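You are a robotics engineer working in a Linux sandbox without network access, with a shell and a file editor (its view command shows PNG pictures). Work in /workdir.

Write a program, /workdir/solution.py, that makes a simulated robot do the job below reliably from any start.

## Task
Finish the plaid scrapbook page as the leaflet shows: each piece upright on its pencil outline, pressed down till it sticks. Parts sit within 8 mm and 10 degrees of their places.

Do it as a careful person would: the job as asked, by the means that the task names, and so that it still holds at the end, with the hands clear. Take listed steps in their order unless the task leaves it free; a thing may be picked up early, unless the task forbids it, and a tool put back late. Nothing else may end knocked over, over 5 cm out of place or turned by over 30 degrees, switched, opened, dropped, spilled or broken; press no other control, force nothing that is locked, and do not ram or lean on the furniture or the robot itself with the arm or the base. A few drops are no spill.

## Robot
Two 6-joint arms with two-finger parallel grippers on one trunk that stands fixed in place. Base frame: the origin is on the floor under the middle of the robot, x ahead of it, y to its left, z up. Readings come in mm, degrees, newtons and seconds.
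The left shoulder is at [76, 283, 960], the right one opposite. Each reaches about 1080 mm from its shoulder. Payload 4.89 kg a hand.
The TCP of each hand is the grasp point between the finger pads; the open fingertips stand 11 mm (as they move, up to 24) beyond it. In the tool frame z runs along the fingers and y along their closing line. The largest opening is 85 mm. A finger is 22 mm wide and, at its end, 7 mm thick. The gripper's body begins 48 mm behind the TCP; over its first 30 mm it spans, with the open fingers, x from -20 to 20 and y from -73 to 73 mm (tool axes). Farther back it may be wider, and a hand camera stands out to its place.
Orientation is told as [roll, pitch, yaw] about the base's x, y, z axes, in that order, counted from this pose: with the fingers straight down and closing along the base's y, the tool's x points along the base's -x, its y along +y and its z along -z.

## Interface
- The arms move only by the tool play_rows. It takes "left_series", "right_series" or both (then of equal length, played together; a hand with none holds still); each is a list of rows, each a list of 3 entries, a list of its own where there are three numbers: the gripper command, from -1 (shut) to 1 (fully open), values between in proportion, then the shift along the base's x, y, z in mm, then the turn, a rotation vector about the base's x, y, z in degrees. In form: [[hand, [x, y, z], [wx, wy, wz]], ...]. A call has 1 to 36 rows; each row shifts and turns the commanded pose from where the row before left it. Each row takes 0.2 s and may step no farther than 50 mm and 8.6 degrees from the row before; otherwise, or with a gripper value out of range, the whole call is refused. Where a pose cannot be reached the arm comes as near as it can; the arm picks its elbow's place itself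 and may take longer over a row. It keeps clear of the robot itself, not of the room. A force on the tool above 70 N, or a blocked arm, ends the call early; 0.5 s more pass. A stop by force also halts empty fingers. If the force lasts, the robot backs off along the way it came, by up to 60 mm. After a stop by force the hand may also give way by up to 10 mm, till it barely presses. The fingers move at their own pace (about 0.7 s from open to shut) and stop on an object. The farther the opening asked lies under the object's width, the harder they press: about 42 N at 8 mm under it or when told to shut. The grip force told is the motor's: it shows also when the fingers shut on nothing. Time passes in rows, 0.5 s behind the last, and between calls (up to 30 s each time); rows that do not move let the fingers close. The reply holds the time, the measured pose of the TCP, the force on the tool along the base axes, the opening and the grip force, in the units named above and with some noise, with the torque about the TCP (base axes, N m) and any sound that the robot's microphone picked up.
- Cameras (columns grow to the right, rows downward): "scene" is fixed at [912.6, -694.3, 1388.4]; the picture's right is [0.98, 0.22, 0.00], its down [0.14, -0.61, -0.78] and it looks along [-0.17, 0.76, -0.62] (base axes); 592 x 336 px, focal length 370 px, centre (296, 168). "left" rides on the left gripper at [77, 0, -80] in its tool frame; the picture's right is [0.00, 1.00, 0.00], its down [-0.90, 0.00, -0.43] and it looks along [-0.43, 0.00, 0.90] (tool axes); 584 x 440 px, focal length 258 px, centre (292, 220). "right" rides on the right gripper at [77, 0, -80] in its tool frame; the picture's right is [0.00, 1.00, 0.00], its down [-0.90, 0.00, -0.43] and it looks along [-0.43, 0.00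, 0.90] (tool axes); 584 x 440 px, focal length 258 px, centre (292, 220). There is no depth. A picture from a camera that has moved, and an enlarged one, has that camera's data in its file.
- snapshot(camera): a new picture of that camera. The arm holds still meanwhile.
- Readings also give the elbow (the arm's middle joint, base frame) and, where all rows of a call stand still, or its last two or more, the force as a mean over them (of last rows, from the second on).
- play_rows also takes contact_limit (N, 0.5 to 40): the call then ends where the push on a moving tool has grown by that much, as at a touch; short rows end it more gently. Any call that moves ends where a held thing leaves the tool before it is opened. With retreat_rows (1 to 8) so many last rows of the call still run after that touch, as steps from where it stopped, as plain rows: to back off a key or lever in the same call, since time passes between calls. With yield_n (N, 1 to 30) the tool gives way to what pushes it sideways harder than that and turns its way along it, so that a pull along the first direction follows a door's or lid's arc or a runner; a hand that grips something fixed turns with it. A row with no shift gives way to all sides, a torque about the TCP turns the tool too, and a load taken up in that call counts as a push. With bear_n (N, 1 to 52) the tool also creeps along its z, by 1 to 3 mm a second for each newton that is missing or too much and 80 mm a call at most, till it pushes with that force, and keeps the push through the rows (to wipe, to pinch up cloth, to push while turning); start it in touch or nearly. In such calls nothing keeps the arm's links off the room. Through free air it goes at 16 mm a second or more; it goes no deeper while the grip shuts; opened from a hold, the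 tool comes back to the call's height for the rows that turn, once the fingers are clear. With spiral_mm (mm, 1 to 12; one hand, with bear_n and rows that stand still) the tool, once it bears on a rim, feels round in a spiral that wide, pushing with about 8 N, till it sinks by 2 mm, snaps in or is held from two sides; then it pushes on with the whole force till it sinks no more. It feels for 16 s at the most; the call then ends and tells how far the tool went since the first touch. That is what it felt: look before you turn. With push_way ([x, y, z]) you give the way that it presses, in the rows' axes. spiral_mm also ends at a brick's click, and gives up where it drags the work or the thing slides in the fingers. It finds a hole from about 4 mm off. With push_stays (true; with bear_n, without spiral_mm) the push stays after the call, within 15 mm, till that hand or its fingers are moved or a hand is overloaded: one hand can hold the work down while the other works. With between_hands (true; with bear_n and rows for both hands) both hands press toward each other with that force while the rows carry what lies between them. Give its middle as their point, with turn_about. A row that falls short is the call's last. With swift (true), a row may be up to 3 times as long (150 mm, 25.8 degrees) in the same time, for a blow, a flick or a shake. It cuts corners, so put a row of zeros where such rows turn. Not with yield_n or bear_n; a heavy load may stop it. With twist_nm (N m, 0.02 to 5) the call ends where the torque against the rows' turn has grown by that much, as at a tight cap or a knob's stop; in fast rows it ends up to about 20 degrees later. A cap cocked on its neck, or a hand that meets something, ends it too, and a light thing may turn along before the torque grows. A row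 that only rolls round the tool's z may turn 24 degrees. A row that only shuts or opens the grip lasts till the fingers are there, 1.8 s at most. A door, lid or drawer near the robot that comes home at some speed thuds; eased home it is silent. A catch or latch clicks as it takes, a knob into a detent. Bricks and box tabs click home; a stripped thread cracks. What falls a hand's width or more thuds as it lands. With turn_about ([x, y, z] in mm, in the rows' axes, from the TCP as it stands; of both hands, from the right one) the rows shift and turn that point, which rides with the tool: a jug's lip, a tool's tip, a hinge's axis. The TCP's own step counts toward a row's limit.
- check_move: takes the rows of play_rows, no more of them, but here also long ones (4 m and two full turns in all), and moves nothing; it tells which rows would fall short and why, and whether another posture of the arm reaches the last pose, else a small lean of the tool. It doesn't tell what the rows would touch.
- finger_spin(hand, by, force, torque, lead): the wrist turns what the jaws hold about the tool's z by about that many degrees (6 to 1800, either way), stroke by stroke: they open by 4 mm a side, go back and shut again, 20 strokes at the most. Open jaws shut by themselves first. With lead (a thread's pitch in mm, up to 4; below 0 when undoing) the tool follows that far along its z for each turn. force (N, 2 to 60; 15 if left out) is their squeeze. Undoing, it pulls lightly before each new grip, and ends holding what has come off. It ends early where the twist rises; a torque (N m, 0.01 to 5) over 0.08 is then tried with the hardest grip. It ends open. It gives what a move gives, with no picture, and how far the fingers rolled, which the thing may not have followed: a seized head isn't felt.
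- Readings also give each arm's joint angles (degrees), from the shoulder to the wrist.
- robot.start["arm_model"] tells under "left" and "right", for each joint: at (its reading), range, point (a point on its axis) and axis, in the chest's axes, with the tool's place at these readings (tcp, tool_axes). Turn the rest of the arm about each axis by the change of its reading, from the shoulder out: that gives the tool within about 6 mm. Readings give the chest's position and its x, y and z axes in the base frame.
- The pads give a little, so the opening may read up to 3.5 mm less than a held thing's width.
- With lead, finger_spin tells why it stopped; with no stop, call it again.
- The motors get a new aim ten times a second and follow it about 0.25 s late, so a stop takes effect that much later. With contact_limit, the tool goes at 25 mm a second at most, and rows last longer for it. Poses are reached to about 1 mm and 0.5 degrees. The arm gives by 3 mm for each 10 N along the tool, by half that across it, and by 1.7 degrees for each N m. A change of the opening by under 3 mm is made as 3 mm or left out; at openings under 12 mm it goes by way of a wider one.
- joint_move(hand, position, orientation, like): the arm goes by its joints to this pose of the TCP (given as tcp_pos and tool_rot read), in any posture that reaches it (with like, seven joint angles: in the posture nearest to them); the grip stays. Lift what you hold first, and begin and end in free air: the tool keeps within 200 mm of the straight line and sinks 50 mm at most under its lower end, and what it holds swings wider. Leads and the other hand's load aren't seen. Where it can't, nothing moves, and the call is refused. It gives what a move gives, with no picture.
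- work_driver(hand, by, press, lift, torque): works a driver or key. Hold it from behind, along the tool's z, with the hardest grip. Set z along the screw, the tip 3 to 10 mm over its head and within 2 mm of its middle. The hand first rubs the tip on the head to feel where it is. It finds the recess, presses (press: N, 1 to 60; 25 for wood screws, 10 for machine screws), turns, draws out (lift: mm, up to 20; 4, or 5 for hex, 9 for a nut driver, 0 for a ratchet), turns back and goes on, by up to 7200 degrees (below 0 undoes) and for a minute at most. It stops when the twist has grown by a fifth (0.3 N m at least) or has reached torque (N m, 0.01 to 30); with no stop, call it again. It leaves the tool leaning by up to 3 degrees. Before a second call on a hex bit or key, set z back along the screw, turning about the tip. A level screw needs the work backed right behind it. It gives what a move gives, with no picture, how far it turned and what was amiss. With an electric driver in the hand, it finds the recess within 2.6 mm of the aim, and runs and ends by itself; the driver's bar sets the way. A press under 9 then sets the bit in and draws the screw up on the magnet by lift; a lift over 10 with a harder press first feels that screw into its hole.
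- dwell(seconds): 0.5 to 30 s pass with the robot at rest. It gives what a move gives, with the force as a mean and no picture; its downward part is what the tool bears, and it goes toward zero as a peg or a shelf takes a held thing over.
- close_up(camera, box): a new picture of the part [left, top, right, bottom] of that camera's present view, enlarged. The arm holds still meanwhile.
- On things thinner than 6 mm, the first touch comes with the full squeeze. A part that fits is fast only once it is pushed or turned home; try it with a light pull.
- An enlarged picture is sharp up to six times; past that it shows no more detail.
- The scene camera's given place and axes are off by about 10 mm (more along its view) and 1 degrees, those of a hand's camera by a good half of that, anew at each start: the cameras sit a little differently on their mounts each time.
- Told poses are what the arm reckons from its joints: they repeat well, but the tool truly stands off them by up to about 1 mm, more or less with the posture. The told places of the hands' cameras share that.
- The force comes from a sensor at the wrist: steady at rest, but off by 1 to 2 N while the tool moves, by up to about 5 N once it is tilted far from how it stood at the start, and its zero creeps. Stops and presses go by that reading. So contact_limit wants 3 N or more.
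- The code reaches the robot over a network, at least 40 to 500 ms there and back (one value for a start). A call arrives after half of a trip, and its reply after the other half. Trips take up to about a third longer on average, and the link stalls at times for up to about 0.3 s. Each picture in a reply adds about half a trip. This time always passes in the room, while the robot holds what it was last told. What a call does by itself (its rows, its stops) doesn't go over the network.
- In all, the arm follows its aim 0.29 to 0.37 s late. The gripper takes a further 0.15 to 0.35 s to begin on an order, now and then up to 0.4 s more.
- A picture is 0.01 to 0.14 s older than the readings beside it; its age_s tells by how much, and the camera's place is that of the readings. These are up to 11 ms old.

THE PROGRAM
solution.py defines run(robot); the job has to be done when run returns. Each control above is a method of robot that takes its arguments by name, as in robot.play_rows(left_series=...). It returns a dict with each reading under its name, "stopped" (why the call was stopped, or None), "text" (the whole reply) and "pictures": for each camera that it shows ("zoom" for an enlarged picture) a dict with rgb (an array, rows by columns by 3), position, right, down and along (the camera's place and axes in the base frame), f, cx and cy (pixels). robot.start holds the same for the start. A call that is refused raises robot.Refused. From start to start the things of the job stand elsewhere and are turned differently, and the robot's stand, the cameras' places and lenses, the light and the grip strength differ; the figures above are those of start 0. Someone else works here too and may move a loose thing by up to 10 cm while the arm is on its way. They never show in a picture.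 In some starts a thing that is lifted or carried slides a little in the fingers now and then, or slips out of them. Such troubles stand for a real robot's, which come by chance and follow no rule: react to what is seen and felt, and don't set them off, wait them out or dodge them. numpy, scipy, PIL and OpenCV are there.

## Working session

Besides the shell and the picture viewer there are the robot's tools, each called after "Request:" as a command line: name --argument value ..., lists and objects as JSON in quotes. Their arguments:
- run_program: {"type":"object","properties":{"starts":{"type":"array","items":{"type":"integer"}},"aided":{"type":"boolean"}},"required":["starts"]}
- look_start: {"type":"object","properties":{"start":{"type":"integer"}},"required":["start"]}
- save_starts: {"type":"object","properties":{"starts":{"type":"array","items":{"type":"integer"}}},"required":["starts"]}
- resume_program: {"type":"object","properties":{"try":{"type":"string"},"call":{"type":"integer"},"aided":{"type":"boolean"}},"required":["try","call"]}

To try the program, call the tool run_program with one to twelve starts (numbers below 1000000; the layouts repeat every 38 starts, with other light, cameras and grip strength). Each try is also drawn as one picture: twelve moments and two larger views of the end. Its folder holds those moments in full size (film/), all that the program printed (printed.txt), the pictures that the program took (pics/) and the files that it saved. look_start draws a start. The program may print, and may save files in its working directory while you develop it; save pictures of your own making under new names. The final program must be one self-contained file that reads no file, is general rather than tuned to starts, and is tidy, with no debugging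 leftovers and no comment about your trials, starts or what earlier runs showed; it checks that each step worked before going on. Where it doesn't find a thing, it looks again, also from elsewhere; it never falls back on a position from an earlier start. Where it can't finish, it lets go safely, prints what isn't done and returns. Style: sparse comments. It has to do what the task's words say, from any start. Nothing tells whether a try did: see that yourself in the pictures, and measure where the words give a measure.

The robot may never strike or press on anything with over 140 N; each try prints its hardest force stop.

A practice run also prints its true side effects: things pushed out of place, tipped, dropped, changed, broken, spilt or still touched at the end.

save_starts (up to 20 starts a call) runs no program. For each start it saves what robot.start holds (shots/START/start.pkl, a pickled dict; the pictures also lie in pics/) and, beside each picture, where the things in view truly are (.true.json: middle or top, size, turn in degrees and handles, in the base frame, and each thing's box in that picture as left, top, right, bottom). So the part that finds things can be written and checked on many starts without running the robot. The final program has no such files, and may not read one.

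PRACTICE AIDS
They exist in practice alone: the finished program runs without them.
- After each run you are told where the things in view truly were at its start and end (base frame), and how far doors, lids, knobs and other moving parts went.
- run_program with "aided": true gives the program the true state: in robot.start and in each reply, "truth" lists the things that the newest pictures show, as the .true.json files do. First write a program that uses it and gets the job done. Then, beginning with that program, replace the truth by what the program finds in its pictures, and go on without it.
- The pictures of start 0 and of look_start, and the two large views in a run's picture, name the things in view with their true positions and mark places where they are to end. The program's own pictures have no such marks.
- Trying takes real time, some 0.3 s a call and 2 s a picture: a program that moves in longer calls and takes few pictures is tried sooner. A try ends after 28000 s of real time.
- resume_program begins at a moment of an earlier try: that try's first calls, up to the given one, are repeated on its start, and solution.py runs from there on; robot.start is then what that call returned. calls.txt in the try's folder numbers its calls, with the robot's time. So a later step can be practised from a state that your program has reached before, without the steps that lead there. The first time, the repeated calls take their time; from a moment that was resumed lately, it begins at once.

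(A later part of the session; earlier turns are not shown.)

Request:
run_program --starts '[500,501,502,503,504,505,506,507,508,509,510,511]'

```text
start 500: the program ran to its end; ended at 750 s after 307 calls; force stops 0; side effects: none; picture: runs/060_start500/film.png
truly, at the start (base frame, mm): chipboard bauble middle [601.0, 254.0, 755.0], turned -45.0 degrees; striped ornament middle [527.0, 180.0, 755.0], turned -45.0 degrees; chipboard bell middle [453.0, 106.0, 755.0], turned -45.0 degrees; chipboard bow middle [647.0, 201.0, 755.0], turned -45.0 degrees; chipboard bow middle [576.0, 131.0, 755.0], turned -45.0 degrees; chipboard bow middle [505.0, 60.0, 755.0], turned -45.0 degrees; matted snapshot middle [509.0, 304.0, 755.0], turned -45.0 degrees; matted snapshot middle [407.0, 202.0, 755.0], turned -45.0 degrees; title banner middle [1008.0, -145.0, 755.0], turned -45.0 degrees; letter j tile middle [969.0, -233.0, 755.0], turned -45.0 degrees; letter u tile middle [877.0, -141.0, 755.0], turned -45.0 degrees; letter l tile middle [1015.0, -279.0, 755.0], turned -45.0 degrees; letter y tile middle [923.0, -187.0, 755.0], turned -45.0 degrees; date tag middle [824.0, -237.0, 755.0], turned -45.0 degrees; snowflake disc middle [891.0, -304.0, 755.0], turned -45.0 degrees; snowflake disc middle [939.0, -352.0, 755.0], turned -45.0 degrees
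truly, at the end (base frame, mm): chipboard bauble middle [741.0, -21.0, 750.0], turned -45.0 degrees; striped ornament middle [733.0, -101.0, 750.0], turned -45.0 degrees; chipboard bell middle [807.0, -92.0, 751.0], turned -45.0 degrees; chipboard bow middle [777.0, 15.0, 751.0], turned -45.0 degrees; chipboard bow middle [768.0, -64.0, 751.0], turned -47.0 degrees; chipboard bow middle [841.0, -59.0, 750.0], turned -45.0 degrees; matted snapshot middle [702.0, 131.0, 750.0], turned -40.0 degrees; matted snapshot middle [746.0, 76.0, 750.0], turned -49.0 degrees; title banner middle [672.0, 49.0, 751.0], turned -45.0 degrees; letter j tile middle [601.0, 54.0, 750.0], turned -45.0 degrees; letter u tile middle [627.0, 29.0, 750.0], turned -45.0 degrees; letter l tile middle [653.0, 2.0, 750.0], turned -45.0 degrees; letter y tile middle [678.0, -23.0, 750.0], turned -44.0 degrees; date tag middle [584.0, -24.0, 750.0], turned -42.0 degrees; snowflake disc middle [647.0, -100.0, 750.0], turned -45.0 degrees; snowflake disc middle [722.0, -175.0, 751.0], turned -45.0 degrees
All pieces are pressed down on their outlines.

start 501: the program ran to its end; ended at 621 s after 310 calls; force stops 0; side effects: none; picture: runs/060_start501/film.png
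truly, at the start (base frame, mm): chipboard bauble middle [601.0, 113.0, 755.0], turned -45.0 degrees; striped ornament middle [527.0, 39.0, 755.0], turned -45.0 degrees; chipboard bell middle [453.0, -35.0, 755.0], turned -45.0 degrees; chipboard bow middle [647.0, 60.0, 755.0], turned -45.0 degrees; chipboard bow middle [576.0, -11.0, 755.0], turned -45.0 degrees; chipboard bow middle [505.0, -81.0, 755.0], turned -45.0 degrees; matted snapshot middle [509.0, 163.0, 755.0], turned -45.0 degrees; matted snapshot middle [407.0, 60.0, 755.0], turned -45.0 degrees; title banner middle [1008.0, -286.0, 755.0], turned -45.0 degrees; letter j tile middle [969.0, -375.0, 755.0], turned -45.0 degrees; letter u tile middle [877.0, -283.0, 755.0], turned -45.0 degrees; letter l tile middle [1015.0, -421.0, 755.0], turned -45.0 degrees; letter y tile middle [923.0, -329.0, 755.0], turned -45.0 degrees; date tag middle [824.0, -378.0, 755.0], turned -45.0 degrees; snowflake disc middle [891.0, -445.0, 755.0], turned -45.0 degrees; snowflake disc middle [939.0, -494.0, 755.0], turned -45.0 degrees
truly, at the end (base frame, mm): chipboard bauble middle [739.0, -162.0, 751.0], turned -45.0 degrees; striped ornament middle [730.0, -242.0, 750.0], turned -44.0 degrees; chipboard bell middle [805.0, -234.0, 750.0], turned -45.0 degrees; chipboard bow middle [839.0, -200.0, 750.0], turned -45.0 degrees; chipboard bow middle [774.0, -126.0, 750.0], turned -44.0 degrees; chipboard bow middle [765.0, -205.0, 750.0], turned -45.0 degrees; matted snapshot middle [698.0, -11.0, 750.0], turned -39.0 degrees; matted snapshot middle [743.0, -66.0, 750.0], turned -48.0 degrees; title banner middle [668.0, -92.0, 750.0], turned -44.0 degrees; letter j tile middle [597.0, -88.0, 750.0], turned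 -44.0 degrees; letter u tile middle [624.0, -113.0, 750.0], turned -45.0 degrees; letter l tile middle [650.0, -139.0, 750.0], turned -45.0 degrees; letter y tile middle [677.0, -165.0, 750.0], turned -44.0 degrees; date tag middle [580.0, -167.0, 750.0], turned -42.0 degrees; snowflake disc middle [645.0, -242.0, 750.0], turned -45.0 degrees; snowflake disc middle [721.0, -316.0, 750.0], turned -45.0 degrees
All pieces are pressed down on their outlines.

start 502: the program ran to its end; ended at 649 s after 315 calls; force stops 0; side effects: none; picture: runs/060_start502/film.png
truly, at the start (base frame, mm): chipboard bauble middle [601.0, 325.0, 755.0], turned -45.0 degrees; striped ornament middle [527.0, 251.0, 755.0], turned -45.0 degrees; chipboard bell middle [453.0, 177.0, 755.0], turned -45.0 degrees; chipboard bow middle [647.0, 272.0, 755.0], turned -45.0 degrees; chipboard bow middle [576.0, 201.0, 755.0], turned -45.0 degrees; chipboard bow middle [505.0, 131.0, 755.0], turned -45.0 degrees; matted snapshot middle [509.0, 375.0, 755.0], turned -45.0 degrees; matted snapshot middle [407.0, 272.0, 755.0], turned -45.0 degrees; title banner middle [1008.0, -74.0, 755.0], turned -45.0 degrees; letter j tile middle [969.0, -163.0, 755.0], turned -45.0 degrees; letter u tile middle [877.0, -71.0, 755.0], turned -45.0 degrees; letter l tile middle [1015.0, -209.0, 755.0], turned -45.0 degrees; letter y tile middle [923.0, -117.0, 755.0], turned -45.0 degrees; date tag middle [824.0, -166.0, 755.0], turned -45.0 degrees; snowflake disc middle [891.0, -233.0, 755.0], turned -45.0 degrees; snowflake disc middle [939.0, -281.0, 755.0], turned -45.0 degrees
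truly, at the end (base frame, mm): chipboard bauble middle [740.0, 51.0, 750.0], turned -45.0 degrees; striped ornament middle [732.0, -29.0, 750.0], turned -44.0 degrees; chipboard bell middle [808.0, -21.0, 750.0], turned -45.0 degrees; chipboard bow middle [777.0, 88.0, 751.0], turned -45.0 degrees; chipboard bow middle [768.0, 9.0, 750.0], turned -45.0 degrees; chipboard bow middle [840.0, 13.0, 750.0], turned -45.0 degrees; matted snapshot middle [702.0, 203.0, 750.0], turned -40.0 degrees; matted snapshot middle [745.0, 148.0, 750.0], turned -49.0 degrees; title banner middle [670.0, 120.0, 750.0], turned -45.0 degrees; letter j tile middle [598.0, 126.0, 750.0], turned -45.0 degrees; letter u tile middle [625.0, 99.0, 750.0], turned -45.0 degrees; letter l tile middle [651.0, 73.0, 750.0], turned -46.0 degrees; letter y tile middle [678.0, 48.0, 750.0], turned -46.0 degrees; date tag middle [582.0, 47.0, 750.0], turned -42.0 degrees; snowflake disc middle [647.0, -29.0, 750.0], turned -45.0 degrees; snowflake disc middle [722.0, -103.0, 750.0], turned -44.0 degrees
All pieces are pressed down on their outlines.

start 503: the program ran to its end; ended at 585 s after 309 calls; force stops 0; side effects: none; picture: runs/060_start503/film.png
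truly, at the start (base frame, mm): chipboard bauble middle [566.0, 290.0, 755.0], turned -45.0 degrees; striped ornament middle [492.0, 216.0, 755.0], turned -45.0 degrees; chipboard bell middle [417.0, 141.0, 755.0], turned -45.0 degrees; chipboard bow middle [611.0, 237.0, 755.0], turned -45.0 degrees; chipboard bow middle [541.0, 166.0, 755.0], turned -45.0 degrees; chipboard bow middle [470.0, 95.0, 755.0], turned -45.0 degrees; matted snapshot middle [474.0, 339.0, 755.0], turned -45.0 degrees; matted snapshot middle [371.0, 237.0, 755.0], turned -45.0 degrees; title banner middle [972.0, -110.0, 755.0], turned -45.0 degrees; letter j tile middle [933.0, -198.0, 755.0], turned -45.0 degrees; letter u tile middle [841.0, -106.0, 755.0], turned -45.0 degrees; letter l tile middle [979.0, -244.0, 755.0], turned -45.0 degrees; letter y tile middle [887.0, -152.0, 755.0], turned -45.0 degrees; date tag middle [788.0, -202.0, 755.0], turned -45.0 degrees; snowflake disc middle [856.0, -269.0, 755.0], turned -45.0 degrees; snowflake disc middle [904.0, -317.0, 755.0], turned -45.0 degrees
truly, at the end (base frame, mm): chipboard bauble middle [705.0, 16.0, 750.0], turned -45.0 degrees; striped ornament middle [695.0, -64.0, 750.0], turned -46.0 degrees; chipboard bell middle [771.0, -56.0, 750.0], turned -45.0 degrees; chipboard bow middle [741.0, 52.0, 751.0], turned -45.0 degrees; chipboard bow middle [732.0, -27.0, 750.0], turned -45.0 degrees; chipboard bow middle [805.0, -23.0, 750.0], turned -45.0 degrees; matted snapshot middle [665.0, 168.0, 750.0], turned -40.0 degrees; matted snapshot middle [710.0, 113.0, 750.0], turned -49.0 degrees; title banner middle [635.0, 86.0, 750.0], turned -45.0 degrees; letter j tile middle [564.0, 91.0, 750.0], turned -45.0 degrees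; letter u tile middle [590.0, 65.0, 751.0], turned -45.0 degrees; letter l tile middle [616.0, 39.0, 750.0], turned -46.0 degrees; letter y tile middle [642.0, 14.0, 750.0], turned -44.0 degrees; date tag middle [546.0, 13.0, 750.0], turned -42.0 degrees; snowflake disc middle [610.0, -64.0, 750.0], turned -45.0 degrees; snowflake disc middle [685.0, -139.0, 750.0], turned -45.0 degrees
All pieces are pressed down on their outlines.

start 504: the program ran to its end; ended at 848 s after 422 calls; force stops 0; side effects: none; picture: runs/060_start504/film.png
truly, at the start (base frame, mm): chipboard bauble middle [601.0, 254.0, 755.0], turned -45.0 degrees; striped ornament middle [527.0, 180.0, 755.0], turned -45.0 degrees; chipboard bell middle [453.0, 106.0, 755.0], turned -45.0 degrees; chipboard bow middle [647.0, 201.0, 755.0], turned -45.0 degrees; chipboard bow middle [576.0, 131.0, 755.0], turned -45.0 degrees; chipboard bow middle [505.0, 60.0, 755.0], turned -45.0 degrees; matted snapshot middle [509.0, 304.0, 755.0], turned -45.0 degrees; matted snapshot middle [407.0, 202.0, 755.0], turned -45.0 degrees; title banner middle [1008.0, -145.0, 755.0], turned -45.0 degrees; letter j tile middle [969.0, -233.0, 755.0], turned -45.0 degrees; letter u tile middle [877.0, -141.0, 755.0], turned -45.0 degrees; letter l tile middle [1015.0, -279.0, 755.0], turned -45.0 degrees; letter y tile middle [923.0, -187.0, 755.0], turned -45.0 degrees; date tag middle [824.0, -237.0, 755.0], turned -45.0 degrees; snowflake disc middle [891.0, -304.0, 755.0], turned -45.0 degrees; snowflake disc middle [939.0, -352.0, 755.0], turned -45.0 degrees
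truly, at the end (base frame, mm): chipboard bauble middle [739.0, -20.0, 751.0], turned -46.0 degrees; striped ornament middle [728.0, -100.0, 750.0], turned -45.0 degrees; chipboard bell middle [804.0, -93.0, 750.0], turned -46.0 degrees; chipboard bow middle [775.0, 16.0, 750.0], turned -46.0 degrees; chipboard bow middle [619.0, 40.0, 753.0], turned -47.0 degrees; chipboard bow middle [838.0, -59.0, 750.0], turned -46.0 degrees; matted snapshot middle [700.0, 133.0, 750.0], turned -40.0 degrees; matted snapshot middle [743.0, 77.0, 750.0], turned -49.0 degrees; title banner middle [669.0, 51.0, 750.0], turned -45.0 degrees; letter j tile middle [597.0, 57.0, 750.0], turned -46.0 degrees; letter u tile middle [624.0, 31.0, 757.0], turned -45.0 degrees; letter l tile middle [650.0, 3.0, 750.0], turned -45.0 degrees; letter y tile middle [676.0, -22.0, 751.0], turned -45.0 degrees; date tag middle [824.0, -237.0, 755.0], turned -45.0 degrees; snowflake disc middle [891.0, -304.0, 755.0], turned -45.0 degrees; snowflake disc middle [939.0, -352.0, 755.0], turned -45.0 degrees
banner: it slipped out of the fingers
letter U: it slipped out of the fingers
letter U: it slipped out of the fingers
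letter U: the left hand didn't get where it was sent
letter U: the left hand didn't get where it was sent
letter U: the left hand didn't get where it was sent
letter U: the left hand didn't get where it was sent
stopping: the letter U couldn't be put in place
Not done: letter U, tag, disc, disc

start 505: the program ran to its end; ended at 662 s after 306 calls; force stops 0; side effects: none; picture: runs/060_start505/film.png
truly, at the start (base frame, mm): chipboard bauble middle [566.0, 219.0, 755.0], turned -45.0 degrees; striped ornament middle [492.0, 145.0, 755.0], turned -45.0 degrees; chipboard bell middle [417.0, 71.0, 755.0], turned -45.0 degrees; chipboard bow middle [611.0, 166.0, 755.0], turned -45.0 degrees; chipboard bow middle [541.0, 95.0, 755.0], turned -45.0 degrees; chipboard bow middle [470.0, 25.0, 755.0], turned -45.0 degrees; matted snapshot middle [474.0, 269.0, 755.0], turned -45.0 degrees; matted snapshot middle [371.0, 166.0, 755.0], turned -45.0 degrees; title banner middle [972.0, -180.0, 755.0], turned -45.0 degrees; letter j tile middle [933.0, -269.0, 755.0], turned -45.0 degrees; letter u tile middle [841.0, -177.0, 755.0], turned -45.0 degrees; letter l tile middle [979.0, -315.0, 755.0], turned -45.0 degrees; letter y tile middle [887.0, -223.0, 755.0], turned -45.0 degrees; date tag middle [788.0, -272.0, 755.0], turned -45.0 degrees; snowflake disc middle [856.0, -339.0, 755.0], turned -45.0 degrees; snowflake disc middle [904.0, -388.0, 755.0], turned -45.0 degrees
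truly, at the end (base frame, mm): chipboard bauble middle [705.0, -56.0, 751.0], turned -45.0 degrees; striped ornament middle [695.0, -135.0, 751.0], turned -45.0 degrees; chipboard bell middle [771.0, -128.0, 750.0], turned -45.0 degrees; chipboard bow middle [741.0, -19.0, 750.0], turned -45.0 degrees; chipboard bow middle [732.0, -99.0, 750.0], turned -45.0 degrees; chipboard bow middle [805.0, -95.0, 750.0], turned -45.0 degrees; matted snapshot middle [666.0, 95.0, 750.0], turned -40.0 degrees; matted snapshot middle [710.0, 41.0, 750.0], turned -49.0 degrees; title banner middle [635.0, 14.0, 750.0], turned -45.0 degrees; letter j tile middle [565.0, 20.0, 751.0], turned -45.0 degrees; letter u tile middle [591.0, -7.0, 750.0], turned -45.0 degrees; letter l tile middle [617.0, -33.0, 750.0], turned -45.0 degrees; letter y tile middle [643.0, -58.0, 750.0], turned -44.0 degrees; date tag middle [548.0, -59.0, 750.0], turned -42.0 degrees; snowflake disc middle [611.0, -136.0, 751.0], turned -45.0 degrees; snowflake disc middle [686.0, -211.0, 750.0], turned -45.0 degrees
All pieces are pressed down on their outlines.

start 506: the program ran to its end; ended at 652 s after 307 calls; force stops 0; side effects: none; picture: runs/060_start506/film.png
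truly, at the start (base frame, mm): chipboard bauble middle [566.0, 290.0, 755.0], turned -45.0 degrees; striped ornament middle [492.0, 216.0, 755.0], turned -45.0 degrees; chipboard bell middle [417.0, 141.0, 755.0], turned -45.0 degrees; chipboard bow middle [611.0, 237.0, 755.0], turned -45.0 degrees; chipboard bow middle [541.0, 166.0, 755.0], turned -45.0 degrees; chipboard bow middle [470.0, 95.0, 755.0], turned -45.0 degrees; matted snapshot middle [474.0, 339.0, 755.0], turned -45.0 degrees; matted snapshot middle [371.0, 237.0, 755.0], turned -45.0 degrees; title banner middle [972.0, -110.0, 755.0], turned -45.0 degrees; letter j tile middle [933.0, -198.0, 755.0], turned -45.0 degrees; letter u tile middle [841.0, -106.0, 755.0], turned -45.0 degrees; letter l tile middle [979.0, -244.0, 755.0], turned -45.0 degrees; letter y tile middle [887.0, -152.0, 755.0], turned -45.0 degrees; date tag middle [788.0, -202.0, 755.0], turned -45.0 degrees; snowflake disc middle [856.0, -269.0, 755.0], turned -45.0 degrees; snowflake disc middle [904.0, -317.0, 755.0], turned -45.0 degrees
truly, at the end (base frame, mm): chipboard bauble middle [705.0, 14.0, 750.0], turned -45.0 degrees; striped ornament middle [696.0, -65.0, 751.0], turned -45.0 degrees; chipboard bell middle [771.0, -58.0, 750.0], turned -45.0 degrees; chipboard bow middle [741.0, 51.0, 750.0], turned -45.0 degrees; chipboard bow middle [732.0, -29.0, 750.0], turned -44.0 degrees; chipboard bow middle [804.0, -25.0, 750.0], turned -45.0 degrees; matted snapshot middle [665.0, 166.0, 750.0], turned -40.0 degrees; matted snapshot middle [710.0, 110.0, 750.0], turned -49.0 degrees; title banner middle [635.0, 84.0, 750.0], turned -45.0 degrees; letter j tile middle [564.0, 89.0, 750.0], turned -45.0 degrees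; letter u tile middle [591.0, 64.0, 750.0], turned -45.0 degrees; letter l tile middle [616.0, 37.0, 750.0], turned -45.0 degrees; letter y tile middle [643.0, 11.0, 750.0], turned -45.0 degrees; date tag middle [547.0, 12.0, 750.0], turned -42.0 degrees; snowflake disc middle [610.0, -66.0, 751.0], turned -45.0 degrees; snowflake disc middle [686.0, -141.0, 750.0], turned -44.0 degrees
All pieces are pressed down on their outlines.

start 507: the program ran to its end; ended at 1466 s after 679 calls; force stops 0; side effects: lay bow1 is still touched; picture: runs/060_start507/film.png
truly, at the start (base frame, mm): chipboard bauble middle [566.0, 219.0, 755.0], turned -45.0 degrees; striped ornament middle [492.0, 145.0, 755.0], turned -45.0 degrees; chipboard bell middle [417.0, 71.0, 755.0], turned -45.0 degrees; chipboard bow middle [611.0, 166.0, 755.0], turned -45.0 degrees; chipboard bow middle [541.0, 95.0, 755.0], turned -45.0 degrees; chipboard bow middle [470.0, 25.0, 755.0], turned -45.0 degrees; matted snapshot middle [474.0, 269.0, 755.0], turned -45.0 degrees; matted snapshot middle [371.0, 166.0, 755.0], turned -45.0 degrees; title banner middle [972.0, -180.0, 755.0], turned -45.0 degrees; letter j tile middle [933.0, -269.0, 755.0], turned -45.0 degrees; letter u tile middle [841.0, -177.0, 755.0], turned -45.0 degrees; letter l tile middle [979.0, -315.0, 755.0], turned -45.0 degrees; letter y tile middle [887.0, -223.0, 755.0], turned -45.0 degrees; date tag middle [788.0, -272.0, 755.0], turned -45.0 degrees; snowflake disc middle [856.0, -339.0, 755.0], turned -45.0 degrees; snowflake disc middle [904.0, -387.0, 755.0], turned -45.0 degrees
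truly, at the end (base frame, mm): chipboard bauble middle [706.0, -56.0, 750.0], turned -45.0 degrees; striped ornament middle [697.0, -135.0, 751.0], turned -45.0 degrees; chipboard bell middle [773.0, -128.0, 751.0], turned -45.0 degrees; chipboard bow middle [742.0, -20.0, 750.0], turned -45.0 degrees; chipboard bow middle [399.0, 287.0, 1086.0], turned -58.0 degrees; chipboard bow middle [805.0, -94.0, 751.0], turned -45.0 degrees; matted snapshot middle [668.0, 97.0, 750.0], turned -40.0 degrees; matted snapshot middle [711.0, 41.0, 750.0], turned -49.0 degrees; title banner middle [636.0, 13.0, 751.0], turned -45.0 degrees; letter j tile middle [566.0, 20.0, 750.0], turned -45.0 degrees; letter u tile middle [592.0, -6.0, 750.0], turned -44.0 degrees; letter l tile middle [618.0, -33.0, 751.0], turned -45.0 degrees; letter y tile middle [644.0, -59.0, 750.0], turned -45.0 degrees; date tag middle [548.0, -59.0, 750.0], turned -42.0 degrees; snowflake disc middle [613.0, -136.0, 751.0], turned -45.0 degrees; snowflake disc middle [687.0, -210.0, 751.0], turned -45.0 degrees
bow: it wasn't found where a hand can take it
bow: it wasn't found where a hand can take it
bow: it wasn't found where a hand can take it
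bow: it wasn't found where a hand can take it
bow: it wasn't found where a hand can take it
bow: it wasn't found where a hand can take it
stopping: the bow couldn't be put in place
Not done: bow

start 508: the program ran to its end; ended at 620 s after 304 calls; force stops 0; side effects: none; picture: runs/060_start508/film.png
truly, at the start (base frame, mm): chipboard bauble middle [566.0, 219.0, 755.0], turned -45.0 degrees; striped ornament middle [492.0, 145.0, 755.0], turned -45.0 degrees; chipboard bell middle [417.0, 71.0, 755.0], turned -45.0 degrees; chipboard bow middle [611.0, 166.0, 755.0], turned -45.0 degrees; chipboard bow middle [541.0, 95.0, 755.0], turned -45.0 degrees; chipboard bow middle [470.0, 25.0, 755.0], turned -45.0 degrees; matted snapshot middle [474.0, 269.0, 755.0], turned -45.0 degrees; matted snapshot middle [371.0, 166.0, 755.0], turned -45.0 degrees; title banner middle [972.0, -180.0, 755.0], turned -45.0 degrees; letter j tile middle [933.0, -269.0, 755.0], turned -45.0 degrees; letter u tile middle [841.0, -177.0, 755.0], turned -45.0 degrees; letter l tile middle [979.0, -315.0, 755.0], turned -45.0 degrees; letter y tile middle [887.0, -223.0, 755.0], turned -45.0 degrees; date tag middle [788.0, -272.0, 755.0], turned -45.0 degrees; snowflake disc middle [856.0, -339.0, 755.0], turned -45.0 degrees; snowflake disc middle [904.0, -388.0, 755.0], turned -45.0 degrees
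truly, at the end (base frame, mm): chipboard bauble middle [705.0, -57.0, 750.0], turned -45.0 degrees; striped ornament middle [697.0, -136.0, 750.0], turned -45.0 degrees; chipboard bell middle [772.0, -129.0, 751.0], turned -45.0 degrees; chipboard bow middle [741.0, -20.0, 751.0], turned -45.0 degrees; chipboard bow middle [733.0, -99.0, 750.0], turned -44.0 degrees; chipboard bow middle [805.0, -96.0, 750.0], turned -45.0 degrees; matted snapshot middle [667.0, 96.0, 750.0], turned -40.0 degrees; matted snapshot middle [710.0, 40.0, 750.0], turned -49.0 degrees; title banner middle [634.0, 13.0, 750.0], turned -45.0 degrees; letter j tile middle [565.0, 19.0, 750.0], turned -45.0 degrees; letter u tile middle [591.0, -7.0, 750.0], turned -45.0 degrees; letter l tile middle [617.0, -33.0, 750.0], turned -45.0 degrees; letter y tile middle [644.0, -59.0, 750.0], turned -44.0 degrees; date tag middle [547.0, -59.0, 750.0], turned -42.0 degrees; snowflake disc middle [611.0, -135.0, 750.0], turned -45.0 degrees; snowflake disc middle [686.0, -211.0, 751.0], turned -45.0 degrees
All pieces are pressed down on their outlines.

start 509: the program ran to its end; ended at 639 s after 309 calls; force stops 0; side effects: none; picture: runs/060_start509/film.png
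truly, at the start (base frame, mm): chipboard bauble middle [566.0, 219.0, 755.0], turned -45.0 degrees; striped ornament middle [492.0, 145.0, 755.0], turned -45.0 degrees; chipboard bell middle [417.0, 71.0, 755.0], turned -45.0 degrees; chipboard bow middle [611.0, 166.0, 755.0], turned -45.0 degrees; chipboard bow middle [541.0, 95.0, 755.0], turned -45.0 degrees; chipboard bow middle [470.0, 25.0, 755.0], turned -45.0 degrees; matted snapshot middle [474.0, 269.0, 755.0], turned -45.0 degrees; matted snapshot middle [371.0, 166.0, 755.0], turned -45.0 degrees; title banner middle [972.0, -180.0, 755.0], turned -45.0 degrees; letter j tile middle [933.0, -269.0, 755.0], turned -45.0 degrees; letter u tile middle [841.0, -177.0, 755.0], turned -45.0 degrees; letter l tile middle [979.0, -315.0, 755.0], turned -45.0 degrees; letter y tile middle [887.0, -223.0, 755.0], turned -45.0 degrees; date tag middle [788.0, -272.0, 755.0], turned -45.0 degrees; snowflake disc middle [856.0, -339.0, 755.0], turned -45.0 degrees; snowflake disc middle [904.0, -388.0, 755.0], turned -45.0 degrees
truly, at the end (base frame, mm): chipboard bauble middle [705.0, -57.0, 750.0], turned -45.0 degrees; striped ornament middle [696.0, -136.0, 750.0], turned -45.0 degrees; chipboard bell middle [771.0, -128.0, 750.0], turned -46.0 degrees; chipboard bow middle [739.0, -20.0, 750.0], turned -45.0 degrees; chipboard bow middle [732.0, -100.0, 750.0], turned -45.0 degrees; chipboard bow middle [804.0, -96.0, 750.0], turned -44.0 degrees; matted snapshot middle [666.0, 96.0, 750.0], turned -40.0 degrees; matted snapshot middle [709.0, 40.0, 750.0], turned -49.0 degrees; title banner middle [635.0, 14.0, 750.0], turned -45.0 degrees; letter j tile middle [564.0, 19.0, 750.0], turned -44.0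 degrees; letter u tile middle [590.0, -8.0, 750.0], turned -46.0 degrees; letter l tile middle [617.0, -34.0, 750.0], turned -45.0 degrees; letter y tile middle [641.0, -59.0, 750.0], turned -44.0 degrees; date tag middle [547.0, -60.0, 750.0], turned -42.0 degrees; snowflake disc middle [611.0, -136.0, 751.0], turned -44.0 degrees; snowflake disc middle [685.0, -211.0, 750.0], turned -45.0 degrees
All pieces are pressed down on their outlines.

start 510: the program ran to its end; ended at 653 s after 332 calls; force stops 0; side effects: none; picture: runs/060_start510/film.png
truly, at the start (base frame, mm): chipboard bauble middle [601.0, 184.0, 755.0], turned -45.0 degrees; striped ornament middle [527.0, 109.0, 755.0], turned -45.0 degrees; chipboard bell middle [453.0, 35.0, 755.0], turned -45.0 degrees; chipboard bow middle [647.0, 131.0, 755.0], turned -45.0 degrees; chipboard bow middle [576.0, 60.0, 755.0], turned -45.0 degrees; chipboard bow middle [505.0, -11.0, 755.0], turned -45.0 degrees; matted snapshot middle [509.0, 233.0, 755.0], turned -45.0 degrees; matted snapshot middle [407.0, 131.0, 755.0], turned -45.0 degrees; title banner middle [1008.0, -216.0, 755.0], turned -45.0 degrees; letter j tile middle [969.0, -304.0, 755.0], turned -45.0 degrees; letter u tile middle [877.0, -212.0, 755.0], turned -45.0 degrees; letter l tile middle [1015.0, -350.0, 755.0], turned -45.0 degrees; letter y tile middle [923.0, -258.0, 755.0], turned -45.0 degrees; date tag middle [824.0, -308.0, 755.0], turned -45.0 degrees; snowflake disc middle [891.0, -375.0, 755.0], turned -45.0 degrees; snowflake disc middle [939.0, -423.0, 755.0], turned -45.0 degrees
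truly, at the end (base frame, mm): chipboard bauble middle [741.0, -91.0, 751.0], turned -45.0 degrees; striped ornament middle [732.0, -171.0, 751.0], turned -45.0 degrees; chipboard bell middle [808.0, -163.0, 750.0], turned -45.0 degrees; chipboard bow middle [777.0, -55.0, 750.0], turned -45.0 degrees; chipboard bow middle [768.0, -134.0, 750.0], turned -45.0 degrees; chipboard bow middle [840.0, -130.0, 750.0], turned -45.0 degrees; matted snapshot middle [702.0, 62.0, 750.0], turned -40.0 degrees; matted snapshot middle [746.0, 6.0, 751.0], turned -49.0 degrees; title banner middle [669.0, -22.0, 750.0], turned -45.0 degrees; letter j tile middle [600.0, -15.0, 750.0], turned -45.0 degrees; letter u tile middle [626.0, -42.0, 750.0], turned -45.0 degrees; letter l tile middle [652.0, -68.0, 750.0], turned -45.0 degrees; letter y tile middle [679.0, -95.0, 750.0], turned -44.0 degrees; date tag middle [582.0, -94.0, 751.0], turned -42.0 degrees; snowflake disc middle [646.0, -171.0, 750.0], turned -45.0 degrees; snowflake disc middle [722.0, -246.0, 751.0], turned -45.0 degrees
tag: it slipped out of the fingers
All pieces are pressed down on their outlines.

start 511: the program ran to its end; ended at 591 s after 305 calls; force stops 0; side effects: none; picture: runs/060_start511/film.png
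truly, at the start (base frame, mm): chipboard bauble middle [601.0, 325.0, 755.0], turned -45.0 degrees; striped ornament middle [527.0, 251.0, 755.0], turned -45.0 degrees; chipboard bell middle [453.0, 177.0, 755.0], turned -45.0 degrees; chipboard bow middle [647.0, 272.0, 755.0], turned -45.0 degrees; chipboard bow middle [576.0, 201.0, 755.0], turned -45.0 degrees; chipboard bow middle [505.0, 131.0, 755.0], turned -45.0 degrees; matted snapshot middle [509.0, 375.0, 755.0], turned -45.0 degrees; matted snapshot middle [407.0, 272.0, 755.0], turned -45.0 degrees; title banner middle [1008.0, -74.0, 755.0], turned -45.0 degrees; letter j tile middle [969.0, -163.0, 755.0], turned -45.0 degrees; letter u tile middle [877.0, -71.0, 755.0], turned -45.0 degrees; letter l tile middle [1015.0, -209.0, 755.0], turned -45.0 degrees; letter y tile middle [923.0, -117.0, 755.0], turned -45.0 degrees; date tag middle [824.0, -166.0, 755.0], turned -45.0 degrees; snowflake disc middle [891.0, -233.0, 755.0], turned -45.0 degrees; snowflake disc middle [939.0, -281.0, 755.0], turned -45.0 degrees
truly, at the end (base frame, mm): chipboard bauble middle [741.0, 50.0, 750.0], turned -45.0 degrees; striped ornament middle [731.0, -29.0, 750.0], turned -46.0 degrees; chipboard bell middle [807.0, -22.0, 750.0], turned -45.0 degrees; chipboard bow middle [777.0, 87.0, 751.0], turned -45.0 degrees; chipboard bow middle [768.0, 8.0, 750.0], turned -46.0 degrees; chipboard bow middle [840.0, 12.0, 750.0], turned -45.0 degrees; matted snapshot middle [702.0, 202.0, 750.0], turned -40.0 degrees; matted snapshot middle [746.0, 147.0, 750.0], turned -49.0 degrees; title banner middle [672.0, 120.0, 750.0], turned -45.0 degrees; letter j tile middle [600.0, 127.0, 750.0], turned -45.0 degrees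; letter u tile middle [627.0, 100.0, 750.0], turned -45.0 degrees; letter l tile middle [653.0, 73.0, 750.0], turned -45.0 degrees; letter y tile middle [678.0, 48.0, 750.0], turned -45.0 degrees; date tag middle [583.0, 47.0, 750.0], turned -42.0 degrees; snowflake disc middle [646.0, -30.0, 750.0], turned -45.0 degrees; snowflake disc middle [722.0, -105.0, 750.0], turned -46.0 degrees
All pieces are pressed down on their outlines.
```

```bash
cd /workdir; ls runs/060_start507 runs/060_start507/pics | head -150; head -150 runs/060_start507/calls.txt | cut -c1-200
```

```text
runs/060_start507:
calls.txt
film
film.png
pics
printed.txt
solution.py

runs/060_start507/pics:
000_left.json
000_left.png
000_right.json
000_right.png
000_scene.json
000_scene.png
004_right.json
004_right.png
006_right.json
006_right.png
009_right.json
009_right.png
011_right.json
011_right.png
014_right.json
014_right.png
016_right.json
016_right.png
019_right.json
019_right.png
021_right.json
021_right.png
029_left.json
029_left.png
032_left.json
032_left.png
034_left.json
034_left.png
037_left.json
037_left.png
039_left.json
039_left.png
042_left.json
042_left.png
044_left.json
044_left.png
051_left.json
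051_left.png
055_right.json
055_right.png
059_left.json
059_left.png
065_left.json
065_left.png
071_left.json
071_left.png
079_left.json
079_left.png
085_left.json
085_left.png
090_left.json
090_left.png
097_left.json
097_left.png
104_left.json
104_left.png
109_left.json
109_left.png
116_left.json
116_left.png
122_left.json
122_left.png
128_left.json
128_left.png
135_left.json
135_left.png
140_left.json
140_left.png
146_left.json
146_left.png
153_left.json
153_left.png
159_left.json
159_left.png
164_left.json
164_left.png
171_left.json
171_left.png
176_left.json
176_left.png
181_left.json
181_left.png
190_right.json
190_right.png
195_right.json
195_right.png
201_right.json
201_right.png
208_right.json
208_right.png
213_right.json
213_right.png
219_right.json
219_right.png
225_right.json
225_right.png
231_right.json
231_right.png
236_right.json
236_right.png
243_right.json
243_right.png
248_right.json
248_right.png
253_right.json
253_right.png
260_right.json
260_right.png
265_right.json
265_right.png
271_right.json
271_right.png
277_right.json
277_right.png
283_right.json
283_right.png
289_right.json
289_right.png
295_right.json
295_right.png
301_right.json
301_right.png
306_right.json
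306_right.png
312_right.json
312_right.png
319_right.json
319_right.png
324_right.json
324_right.png
330_right.json
330_right.png
337_right.json
337_right.png
342_right.json
342_right.png
348_right.json
348_right.png
350_right.json
350_right.png
352_right.json
1 2.2 s play_rows
2 5.1 s play_rows
3 5.4 s snapshot
4 9.3 s play_rows
5 9.6 s snapshot
6 13.5 s play_rows
7 13.8 s snapshot
8 16.3 s play_rows
9 16.6 s snapshot
10 22.7 s play_rows
11 23.0 s snapshot
12 25.5 s play_rows
13 25.8 s snapshot
14 28.4 s play_rows
15 28.7 s snapshot
16 32.6 s play_rows
17 32.9 s snapshot
18 36.2 s play_rows
19 39.0 s play_rows
20 40.5 s play_rows
21 45.0 s play_rows
22 48.7 s play_rows
23 49.0 s snapshot
24 52.9 s play_rows
25 53.2 s snapshot
26 55.6 s play_rows
27 56.0 s snapshot
28 62.3 s play_rows
29 62.6 s snapshot
30 65.1 s play_rows
31 65.4 s snapshot
32 67.9 s play_rows
33 68.2 s snapshot
34 71.8 s play_rows
35 72.2 s snapshot
36 75.5 s play_rows
37 78.2 s play_rows
38 79.7 s play_rows
39 83.3 s play_rows
40 83.6 s snapshot
41 100.0 s play_rows
42 103.5 s play_rows
43 103.8 s snapshot
44 123.2 s play_rows
45 125.9 s play_rows
46 126.2 s snapshot
47 128.6 s play_rows
48 130.7 s play_rows
49 132.6 s play_rows
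50 136.7 s play_rows
51 137.0 s snapshot
52 138.8 s play_rows
53 140.6 s play_rows
54 142.3 s play_rows
55 144.4 s play_rows
56 144.7 s snapshot
57 147.2 s play_rows
58 149.1 s play_rows
59 151.2 s play_rows
60 152.7 s play_rows
61 155.6 s play_rows
62 155.9 s snapshot
63 158.1 s play_rows
64 160.2 s play_rows
65 161.9 s play_rows
66 167.6 s play_rows
67 167.9 s snapshot
68 169.7 s play_rows
69 171.7 s play_rows
70 173.6 s play_rows
71 175.7 s play_rows
72 176.0 s snapshot
73 178.6 s play_rows
74 180.6 s play_rows
75 182.7 s play_rows
76 184.2 s play_rows
77 187.1 s play_rows
78 187.4 s snapshot
79 189.6 s play_rows
80 191.7 s play_rows
81 194.2 s play_rows
82 200.1 s play_rows
83 200.4 s snapshot
84 202.2 s play_rows
85 204.1 s play_rows
86 205.6 s play_rows
87 207.7 s play_rows
88 208.0 s snapshot
89 210.4 s play_rows
90 212.5 s play_rows
91 214.6 s play_rows
92 216.1 s play_rows
93 219.5 s play_rows
94 219.8 s snapshot
95 222.1 s play_rows
96 224.0 s play_rows
97 225.7 s play_rows
98 231.0 s play_rows
99 231.3 s snapshot
100 233.1 s play_rows
101 235.1 s play_rows
102 236.8 s play_rows
103 238.9 s play_rows
104 239.2 s snapshot
105 241.9 s play_rows
106 243.8 s play_rows
107 245.9 s play_rows
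108 247.4 s play_rows
109 250.8 s play_rows
110 251.1 s snapshot
111 253.3 s play_rows
112 255.4 s play_rows
113 257.7 s play_rows
114 263.8 s play_rows
115 264.1 s snapshot
116 266.0 s play_rows
117 267.9 s play_rows
118 269.6 s play_rows
119 271.7 s play_rows
120 272.0 s snapshot
121 274.5 s play_rows
122 276.4 s play_rows
123 278.5 s play_rows
124 280.0 s play_rows
125 283.1 s play_rows
126 283.4 s snapshot
127 285.7 s play_rows
128 287.8 s play_rows
129 289.7 s play_rows
130 294.6 s play_rows
131 294.9 s snapshot
132 296.7 s play_rows
133 298.6 s play_rows
134 300.3 s play_rows
135 302.4 s play_rows
136 302.7 s snapshot
137 305.1 s play_rows
138 307.2 s play_rows
139 309.3 s play_rows
140 310.8 s play_rows
141 313.6 s play_rows
142 313.9 s snapshot
143 316.2 s play_rows
144 318.1 s play_rows
145 320.4 s play_rows
146 325.5 s play_rows
147 325.8 s snapshot
148 327.6 s play_rows
149 329.7 s play_rows
150 331.8 s play_rows
```

View /workdir/runs/060_start507/film.png

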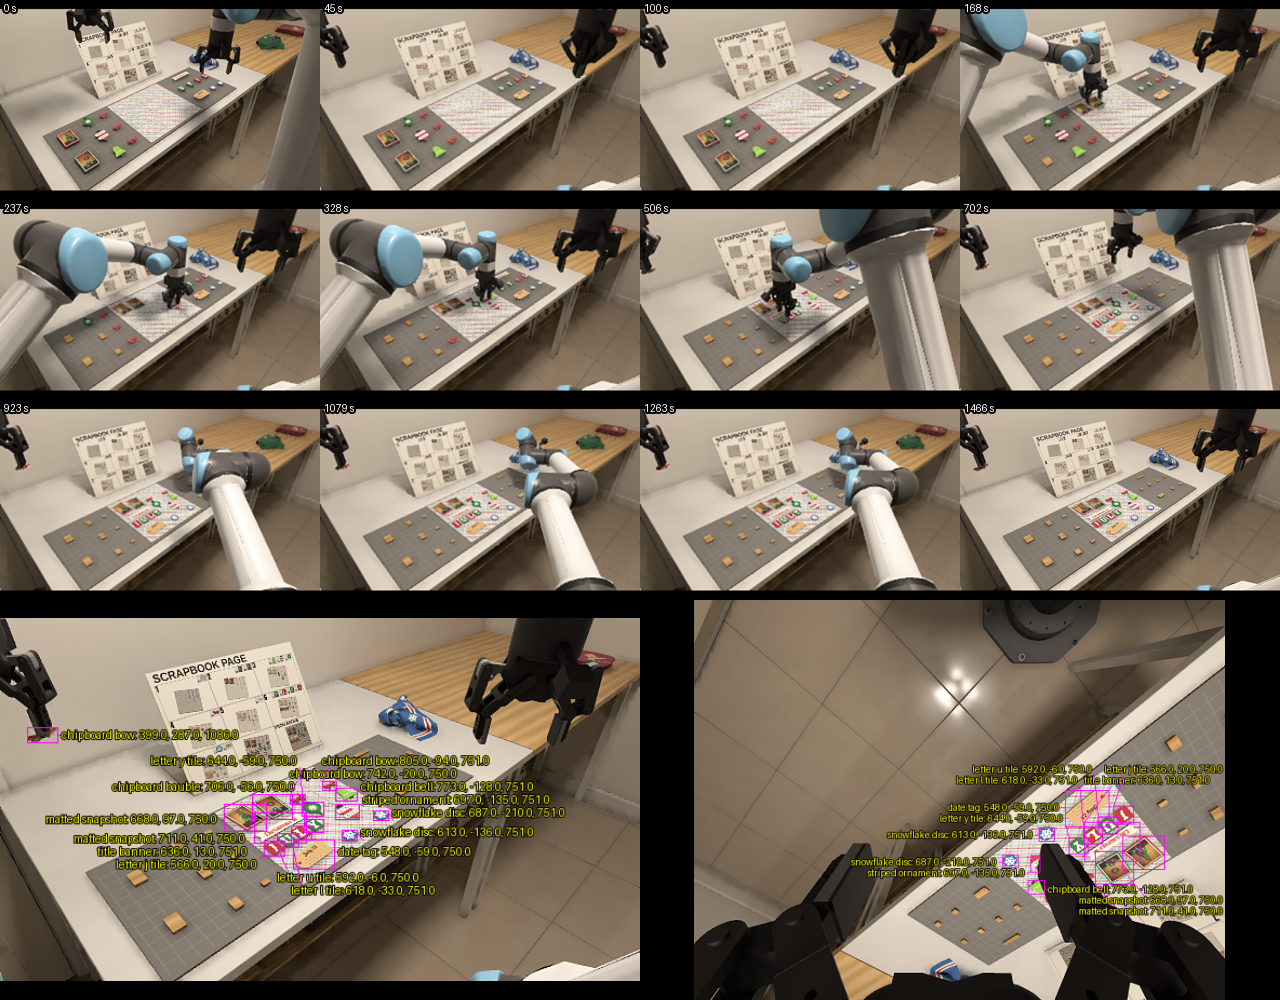

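```bash
cd /workdir; cat dev/tile.py; ls runs/060_start507/pics/*left.png | tr '\n' ' '; echo; ls runs/060_start504/pics/*left.png | xargs -n1 basename| tr '\n' ' '; ls runs/060_start507/film; sed -n 150,175p runs/060_start507/calls.txt; cat src/p9_log.py; cat src/p8_drop.py
```

```text
import sys, cv2, numpy as np, glob
d=sys.argv[1]; nums=sys.argv[2:]
ims=[]
for n in nums:
    f=sorted(glob.glob(f'/workdir/runs/{d}/pics/{int(n):03d}_*.png'))[0]
    im=cv2.imread(f); im=cv2.resize(im,(584,440)); cv2.putText(im,f.split('/')[-1],(5,20),0,.6,(0,255,255),2); ims.append(im)
while len(ims)%3: ims.append(ims[0]*0)
cv2.imwrite('/workdir/pics/tile.png',np.vstack([np.hstack(ims[i:i+3]) for i in range(0,len(ims),3)]))
runs/060_start507/pics/000_left.png runs/060_start507/pics/029_left.png runs/060_start507/pics/032_left.png runs/060_start507/pics/034_left.png runs/060_start507/pics/037_left.png runs/060_start507/pics/039_left.png runs/060_start507/pics/042_left.png runs/060_start507/pics/044_left.png runs/060_start507/pics/051_left.png runs/060_start507/pics/059_left.png runs/060_start507/pics/065_left.png runs/060_start507/pics/071_left.png runs/060_start507/pics/079_left.png runs/060_start507/pics/085_left.png runs/060_start507/pics/090_left.png runs/060_start507/pics/097_left.png runs/060_start507/pics/104_left.png runs/060_start507/pics/109_left.png runs/060_start507/pics/116_left.png runs/060_start507/pics/122_left.png runs/060_start507/pics/128_left.png runs/060_start507/pics/135_left.png runs/060_start507/pics/140_left.png runs/060_start507/pics/146_left.png runs/060_start507/pics/153_left.png runs/060_start507/pics/159_left.png runs/060_start507/pics/164_left.png runs/060_start507/pics/171_left.png runs/060_start507/pics/176_left.png runs/060_start507/pics/181_left.png runs/060_start507/pics/360_left.png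 runs/060_start507/pics/362_left.png runs/060_start507/pics/364_left.png runs/060_start507/pics/366_left.png runs/060_start507/pics/368_left.png runs/060_start507/pics/370_left.png runs/060_start507/pics/372_left.png runs/060_start507/pics/374_left.png runs/060_start507/pics/381_left.png runs/060_start507/pics/383_left.png runs/060_start507/pics/385_left.png runs/060_start507/pics/387_left.png runs/060_start507/pics/389_left.png runs/060_start507/pics/391_left.png runs/060_start507/pics/393_left.png runs/060_start507/pics/416_left.png runs/060_start507/pics/418_left.png runs/060_start507/pics/420_left.png runs/060_start507/pics/422_left.png runs/060_start507/pics/424_left.png runs/060_start507/pics/426_left.png runs/060_start507/pics/428_left.png runs/060_start507/pics/430_left.png runs/060_start507/pics/432_left.png runs/060_start507/pics/439_left.png runs/060_start507/pics/441_left.png runs/060_start507/pics/443_left.png runs/060_start507/pics/445_left.png runs/060_start507/pics/447_left.png runs/060_start507/pics/449_left.png runs/060_start507/pics/451_left.png runs/060_start507/pics/457_left.png runs/060_start507/pics/459_left.png runs/060_start507/pics/462_left.png runs/060_start507/pics/464_left.png runs/060_start507/pics/466_left.png runs/060_start507/pics/468_left.png runs/060_start507/pics/470_left.png runs/060_start507/pics/492_left.png runs/060_start507/pics/494_left.png runs/060_start507/pics/496_left.png runs/060_start507/pics/498_left.png runs/060_start507/pics/500_left.png runs/060_start507/pics/502_left.png runs/060_start507/pics/505_left.png runs/060_start507/pics/507_left.png runs/060_start507/pics/509_left.png runs/060_start507/pics/515_left.png runs/060_start507/pics/517_left.png runs/060_start507/pics/519_left.png runs/060_start507/pics/521_left.png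 runs/060_start507/pics/523_left.png runs/060_start507/pics/525_left.png runs/060_start507/pics/527_left.png runs/060_start507/pics/534_left.png runs/060_start507/pics/536_left.png runs/060_start507/pics/538_left.png runs/060_start507/pics/540_left.png runs/060_start507/pics/542_left.png runs/060_start507/pics/544_left.png runs/060_start507/pics/546_left.png runs/060_start507/pics/568_left.png runs/060_start507/pics/570_left.png runs/060_start507/pics/572_left.png runs/060_start507/pics/574_left.png runs/060_start507/pics/576_left.png runs/060_start507/pics/578_left.png runs/060_start507/pics/580_left.png runs/060_start507/pics/583_left.png runs/060_start507/pics/585_left.png runs/060_start507/pics/591_left.png runs/060_start507/pics/593_left.png runs/060_start507/pics/595_left.png runs/060_start507/pics/597_left.png runs/060_start507/pics/599_left.png runs/060_start507/pics/601_left.png runs/060_start507/pics/603_left.png runs/060_start507/pics/609_left.png runs/060_start507/pics/612_left.png runs/060_start507/pics/614_left.png runs/060_start507/pics/616_left.png runs/060_start507/pics/618_left.png runs/060_start507/pics/620_left.png runs/060_start507/pics/622_left.png runs/060_start507/pics/628_left.png runs/060_start507/pics/630_left.png runs/060_start507/pics/632_left.png runs/060_start507/pics/646_left.png runs/060_start507/pics/648_left.png runs/060_start507/pics/650_left.png runs/060_start507/pics/652_left.png runs/060_start507/pics/654_left.png runs/060_start507/pics/656_left.png runs/060_start507/pics/658_left.png runs/060_start507/pics/660_left.png runs/060_start507/pics/662_left.png runs/060_start507/pics/668_left.png runs/060_start507/pics/670_left.png runs/060_start507/pics/672_left.png runs/060_start507/pics/675_left.png runs/060_start507/pics/677_left.png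 runs/060_start507/pics/679_left.png runs/060_start507/pics/681_left.png runs/060_start507/pics/687_left.png runs/060_start507/pics/689_left.png runs/060_start507/pics/691_left.png runs/060_start507/pics/693_left.png runs/060_start507/pics/695_left.png runs/060_start507/pics/697_left.png runs/060_start507/pics/699_left.png runs/060_start507/pics/705_left.png runs/060_start507/pics/707_left.png runs/060_start507/pics/710_left.png runs/060_start507/pics/723_left.png runs/060_start507/pics/725_left.png runs/060_start507/pics/727_left.png runs/060_start507/pics/729_left.png runs/060_start507/pics/731_left.png runs/060_start507/pics/733_left.png runs/060_start507/pics/735_left.png 
000_left.png 029_left.png 032_left.png 034_left.png 037_left.png 039_left.png 041_left.png 044_left.png 051_left.png 059_left.png 066_left.png 072_left.png 079_left.png 085_left.png 091_left.png 098_left.png 104_left.png 110_left.png 117_left.png 123_left.png 128_left.png 135_left.png 141_left.png 147_left.png 153_left.png 159_left.png 164_left.png 171_left.png 177_left.png 181_left.png 221_left.png 232_left.png 239_left.png 244_left.png 250_left.png 325_left.png 348_left.png 358_left.png 365_left.png 370_left.png 375_left.png 377_left.png 384_left.png 386_left.png 388_left.png 390_left.png 396_left.png 401_left.png 407_left.png 409_left.png 415_left.png 417_left.png 419_left.png 421_left.png 427_left.png 433_left.png 438_left.png 440_left.png 446_left.png 448_left.png 450_left.png 452_left.png 460_left.png 465_left.png 00_0s.png
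01_45s.png
02_100s.png
03_168s.png
04_237s.png
05_328s.png
06_506s.png
07_702s.png
08_923s.png
09_1079s.png
10_1263s.png
11_1466s.png
150 331.8 s play_rows
151 332.1 s snapshot
152 334.4 s play_rows
153 336.5 s play_rows
154 338.6 s play_rows
155 340.1 s play_rows
156 341.2 s play_rows
157 345.1 s play_rows
158 348.6 s play_rows
159 348.9 s snapshot
160 351.2 s play_rows
161 353.3 s play_rows
162 355.8 s play_rows
163 362.7 s play_rows
164 363.0 s snapshot
165 364.9 s play_rows
166 366.8 s play_rows
167 368.5 s play_rows
168 370.6 s play_rows
169 370.9 s snapshot
170 373.4 s play_rows
171 375.5 s play_rows
172 377.6 s play_rows
173 379.9 s play_rows
174 384.7 s play_rows
175 385.1 s snapshot


def log(*things):
    np.set_printoptions(suppress=True, precision=1, linewidth=250, legacy="1.25")
    print("#", *[round(float(t), 2) if isinstance(t, (float, np.floating)) or getattr(t, "shape", 1) == () and not isinstance(t, bool) else t for t in things], file=LOG, flush=True)


def keep(hand, picture):
    import json
    KEPT.append(1)
    print(json.dumps(dict(n=len(KEPT), hand=hand.name, tcp=hand.tcp.tolist(), angles=hand.angles.tolist(), gap=float(hand.gap), mount=hand.mount.tolist(), floor=float(hand.floor))), file=LOOKS, flush=True)
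    return len(KEPT)


LOG, LOOKS, KEPT = open("log.txt", "w"), open("looks.txt", "w"), []


_rng = None
_line_up, _play, _look = Job.line_up, Hand.play, Hand.look
DROP = {"armed": False, "done": set(), "p": .6}


def line_up_dropping(self, slot, plan, way):
    global _rng
    if _rng is None:
        _rng = np.random.default_rng(int(self.left.robot.start["pictures"]["scene"]["rgb"].sum()) % 100000)
    if slot not in DROP["done"]:
        DROP["done"].add(slot)
        DROP["armed"] = _rng.random() < DROP["p"]
    DROP["job"] = self
    return _line_up(self, slot, plan, way)


def play_dropping(self, rows, **options):
    if not DROP["armed"]:
        return _play(self, rows, **options)
    DROP["armed"] = False
    k = int(_rng.integers(3, len(rows) - 4))
    shut, wide = (float(np.clip(o / 42.5 - 1, -1, 1)) for o in (self.opening, self.gap + 6))
    series = [[shut if i < k else wide, list(map(float, r[:3])), list(map(float, r[3:]))] for i, r in enumerate(rows[:k + 2])]
    self.opening = self.gap + 6
    self.read(self.robot.play_rows(**{self.name + "_series": series + [[wide, [0, 0, 0], [0, 0, 0]]] * 2}))
    log("INJECTED", k, len(rows))
    DROP["tell"] = True
    return "dropped"


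def look_telling(self):
    reply = self.robot.snapshot(camera=self.name)
    picture = reply["pictures"][self.name]
    log("look", keep(self, picture))
    if "truth" in reply:
        import pickle
        pickle.dump(reply["truth"], open(f"truth_{len(KEPT)}.pkl", "wb")) if DROP.pop("tell", 0) else 0
    return View(picture, self.tcp, attitude(*self.angles), self.gap, self.mount, self.floor)


Job.line_up, Hand.play, Hand.look = line_up_dropping, play_dropping, look_telling
```

```bash
cd /workdir; python3 dev/tile.py 060_start507 171 176 181 360 362 364; cp pics/tile.png pics/tile_a.png; python3 dev/tile.py 060_start504 171 177 181 221 232 239; cp pics/tile.png pics/tile_b.png
```

```text
(no output)
```

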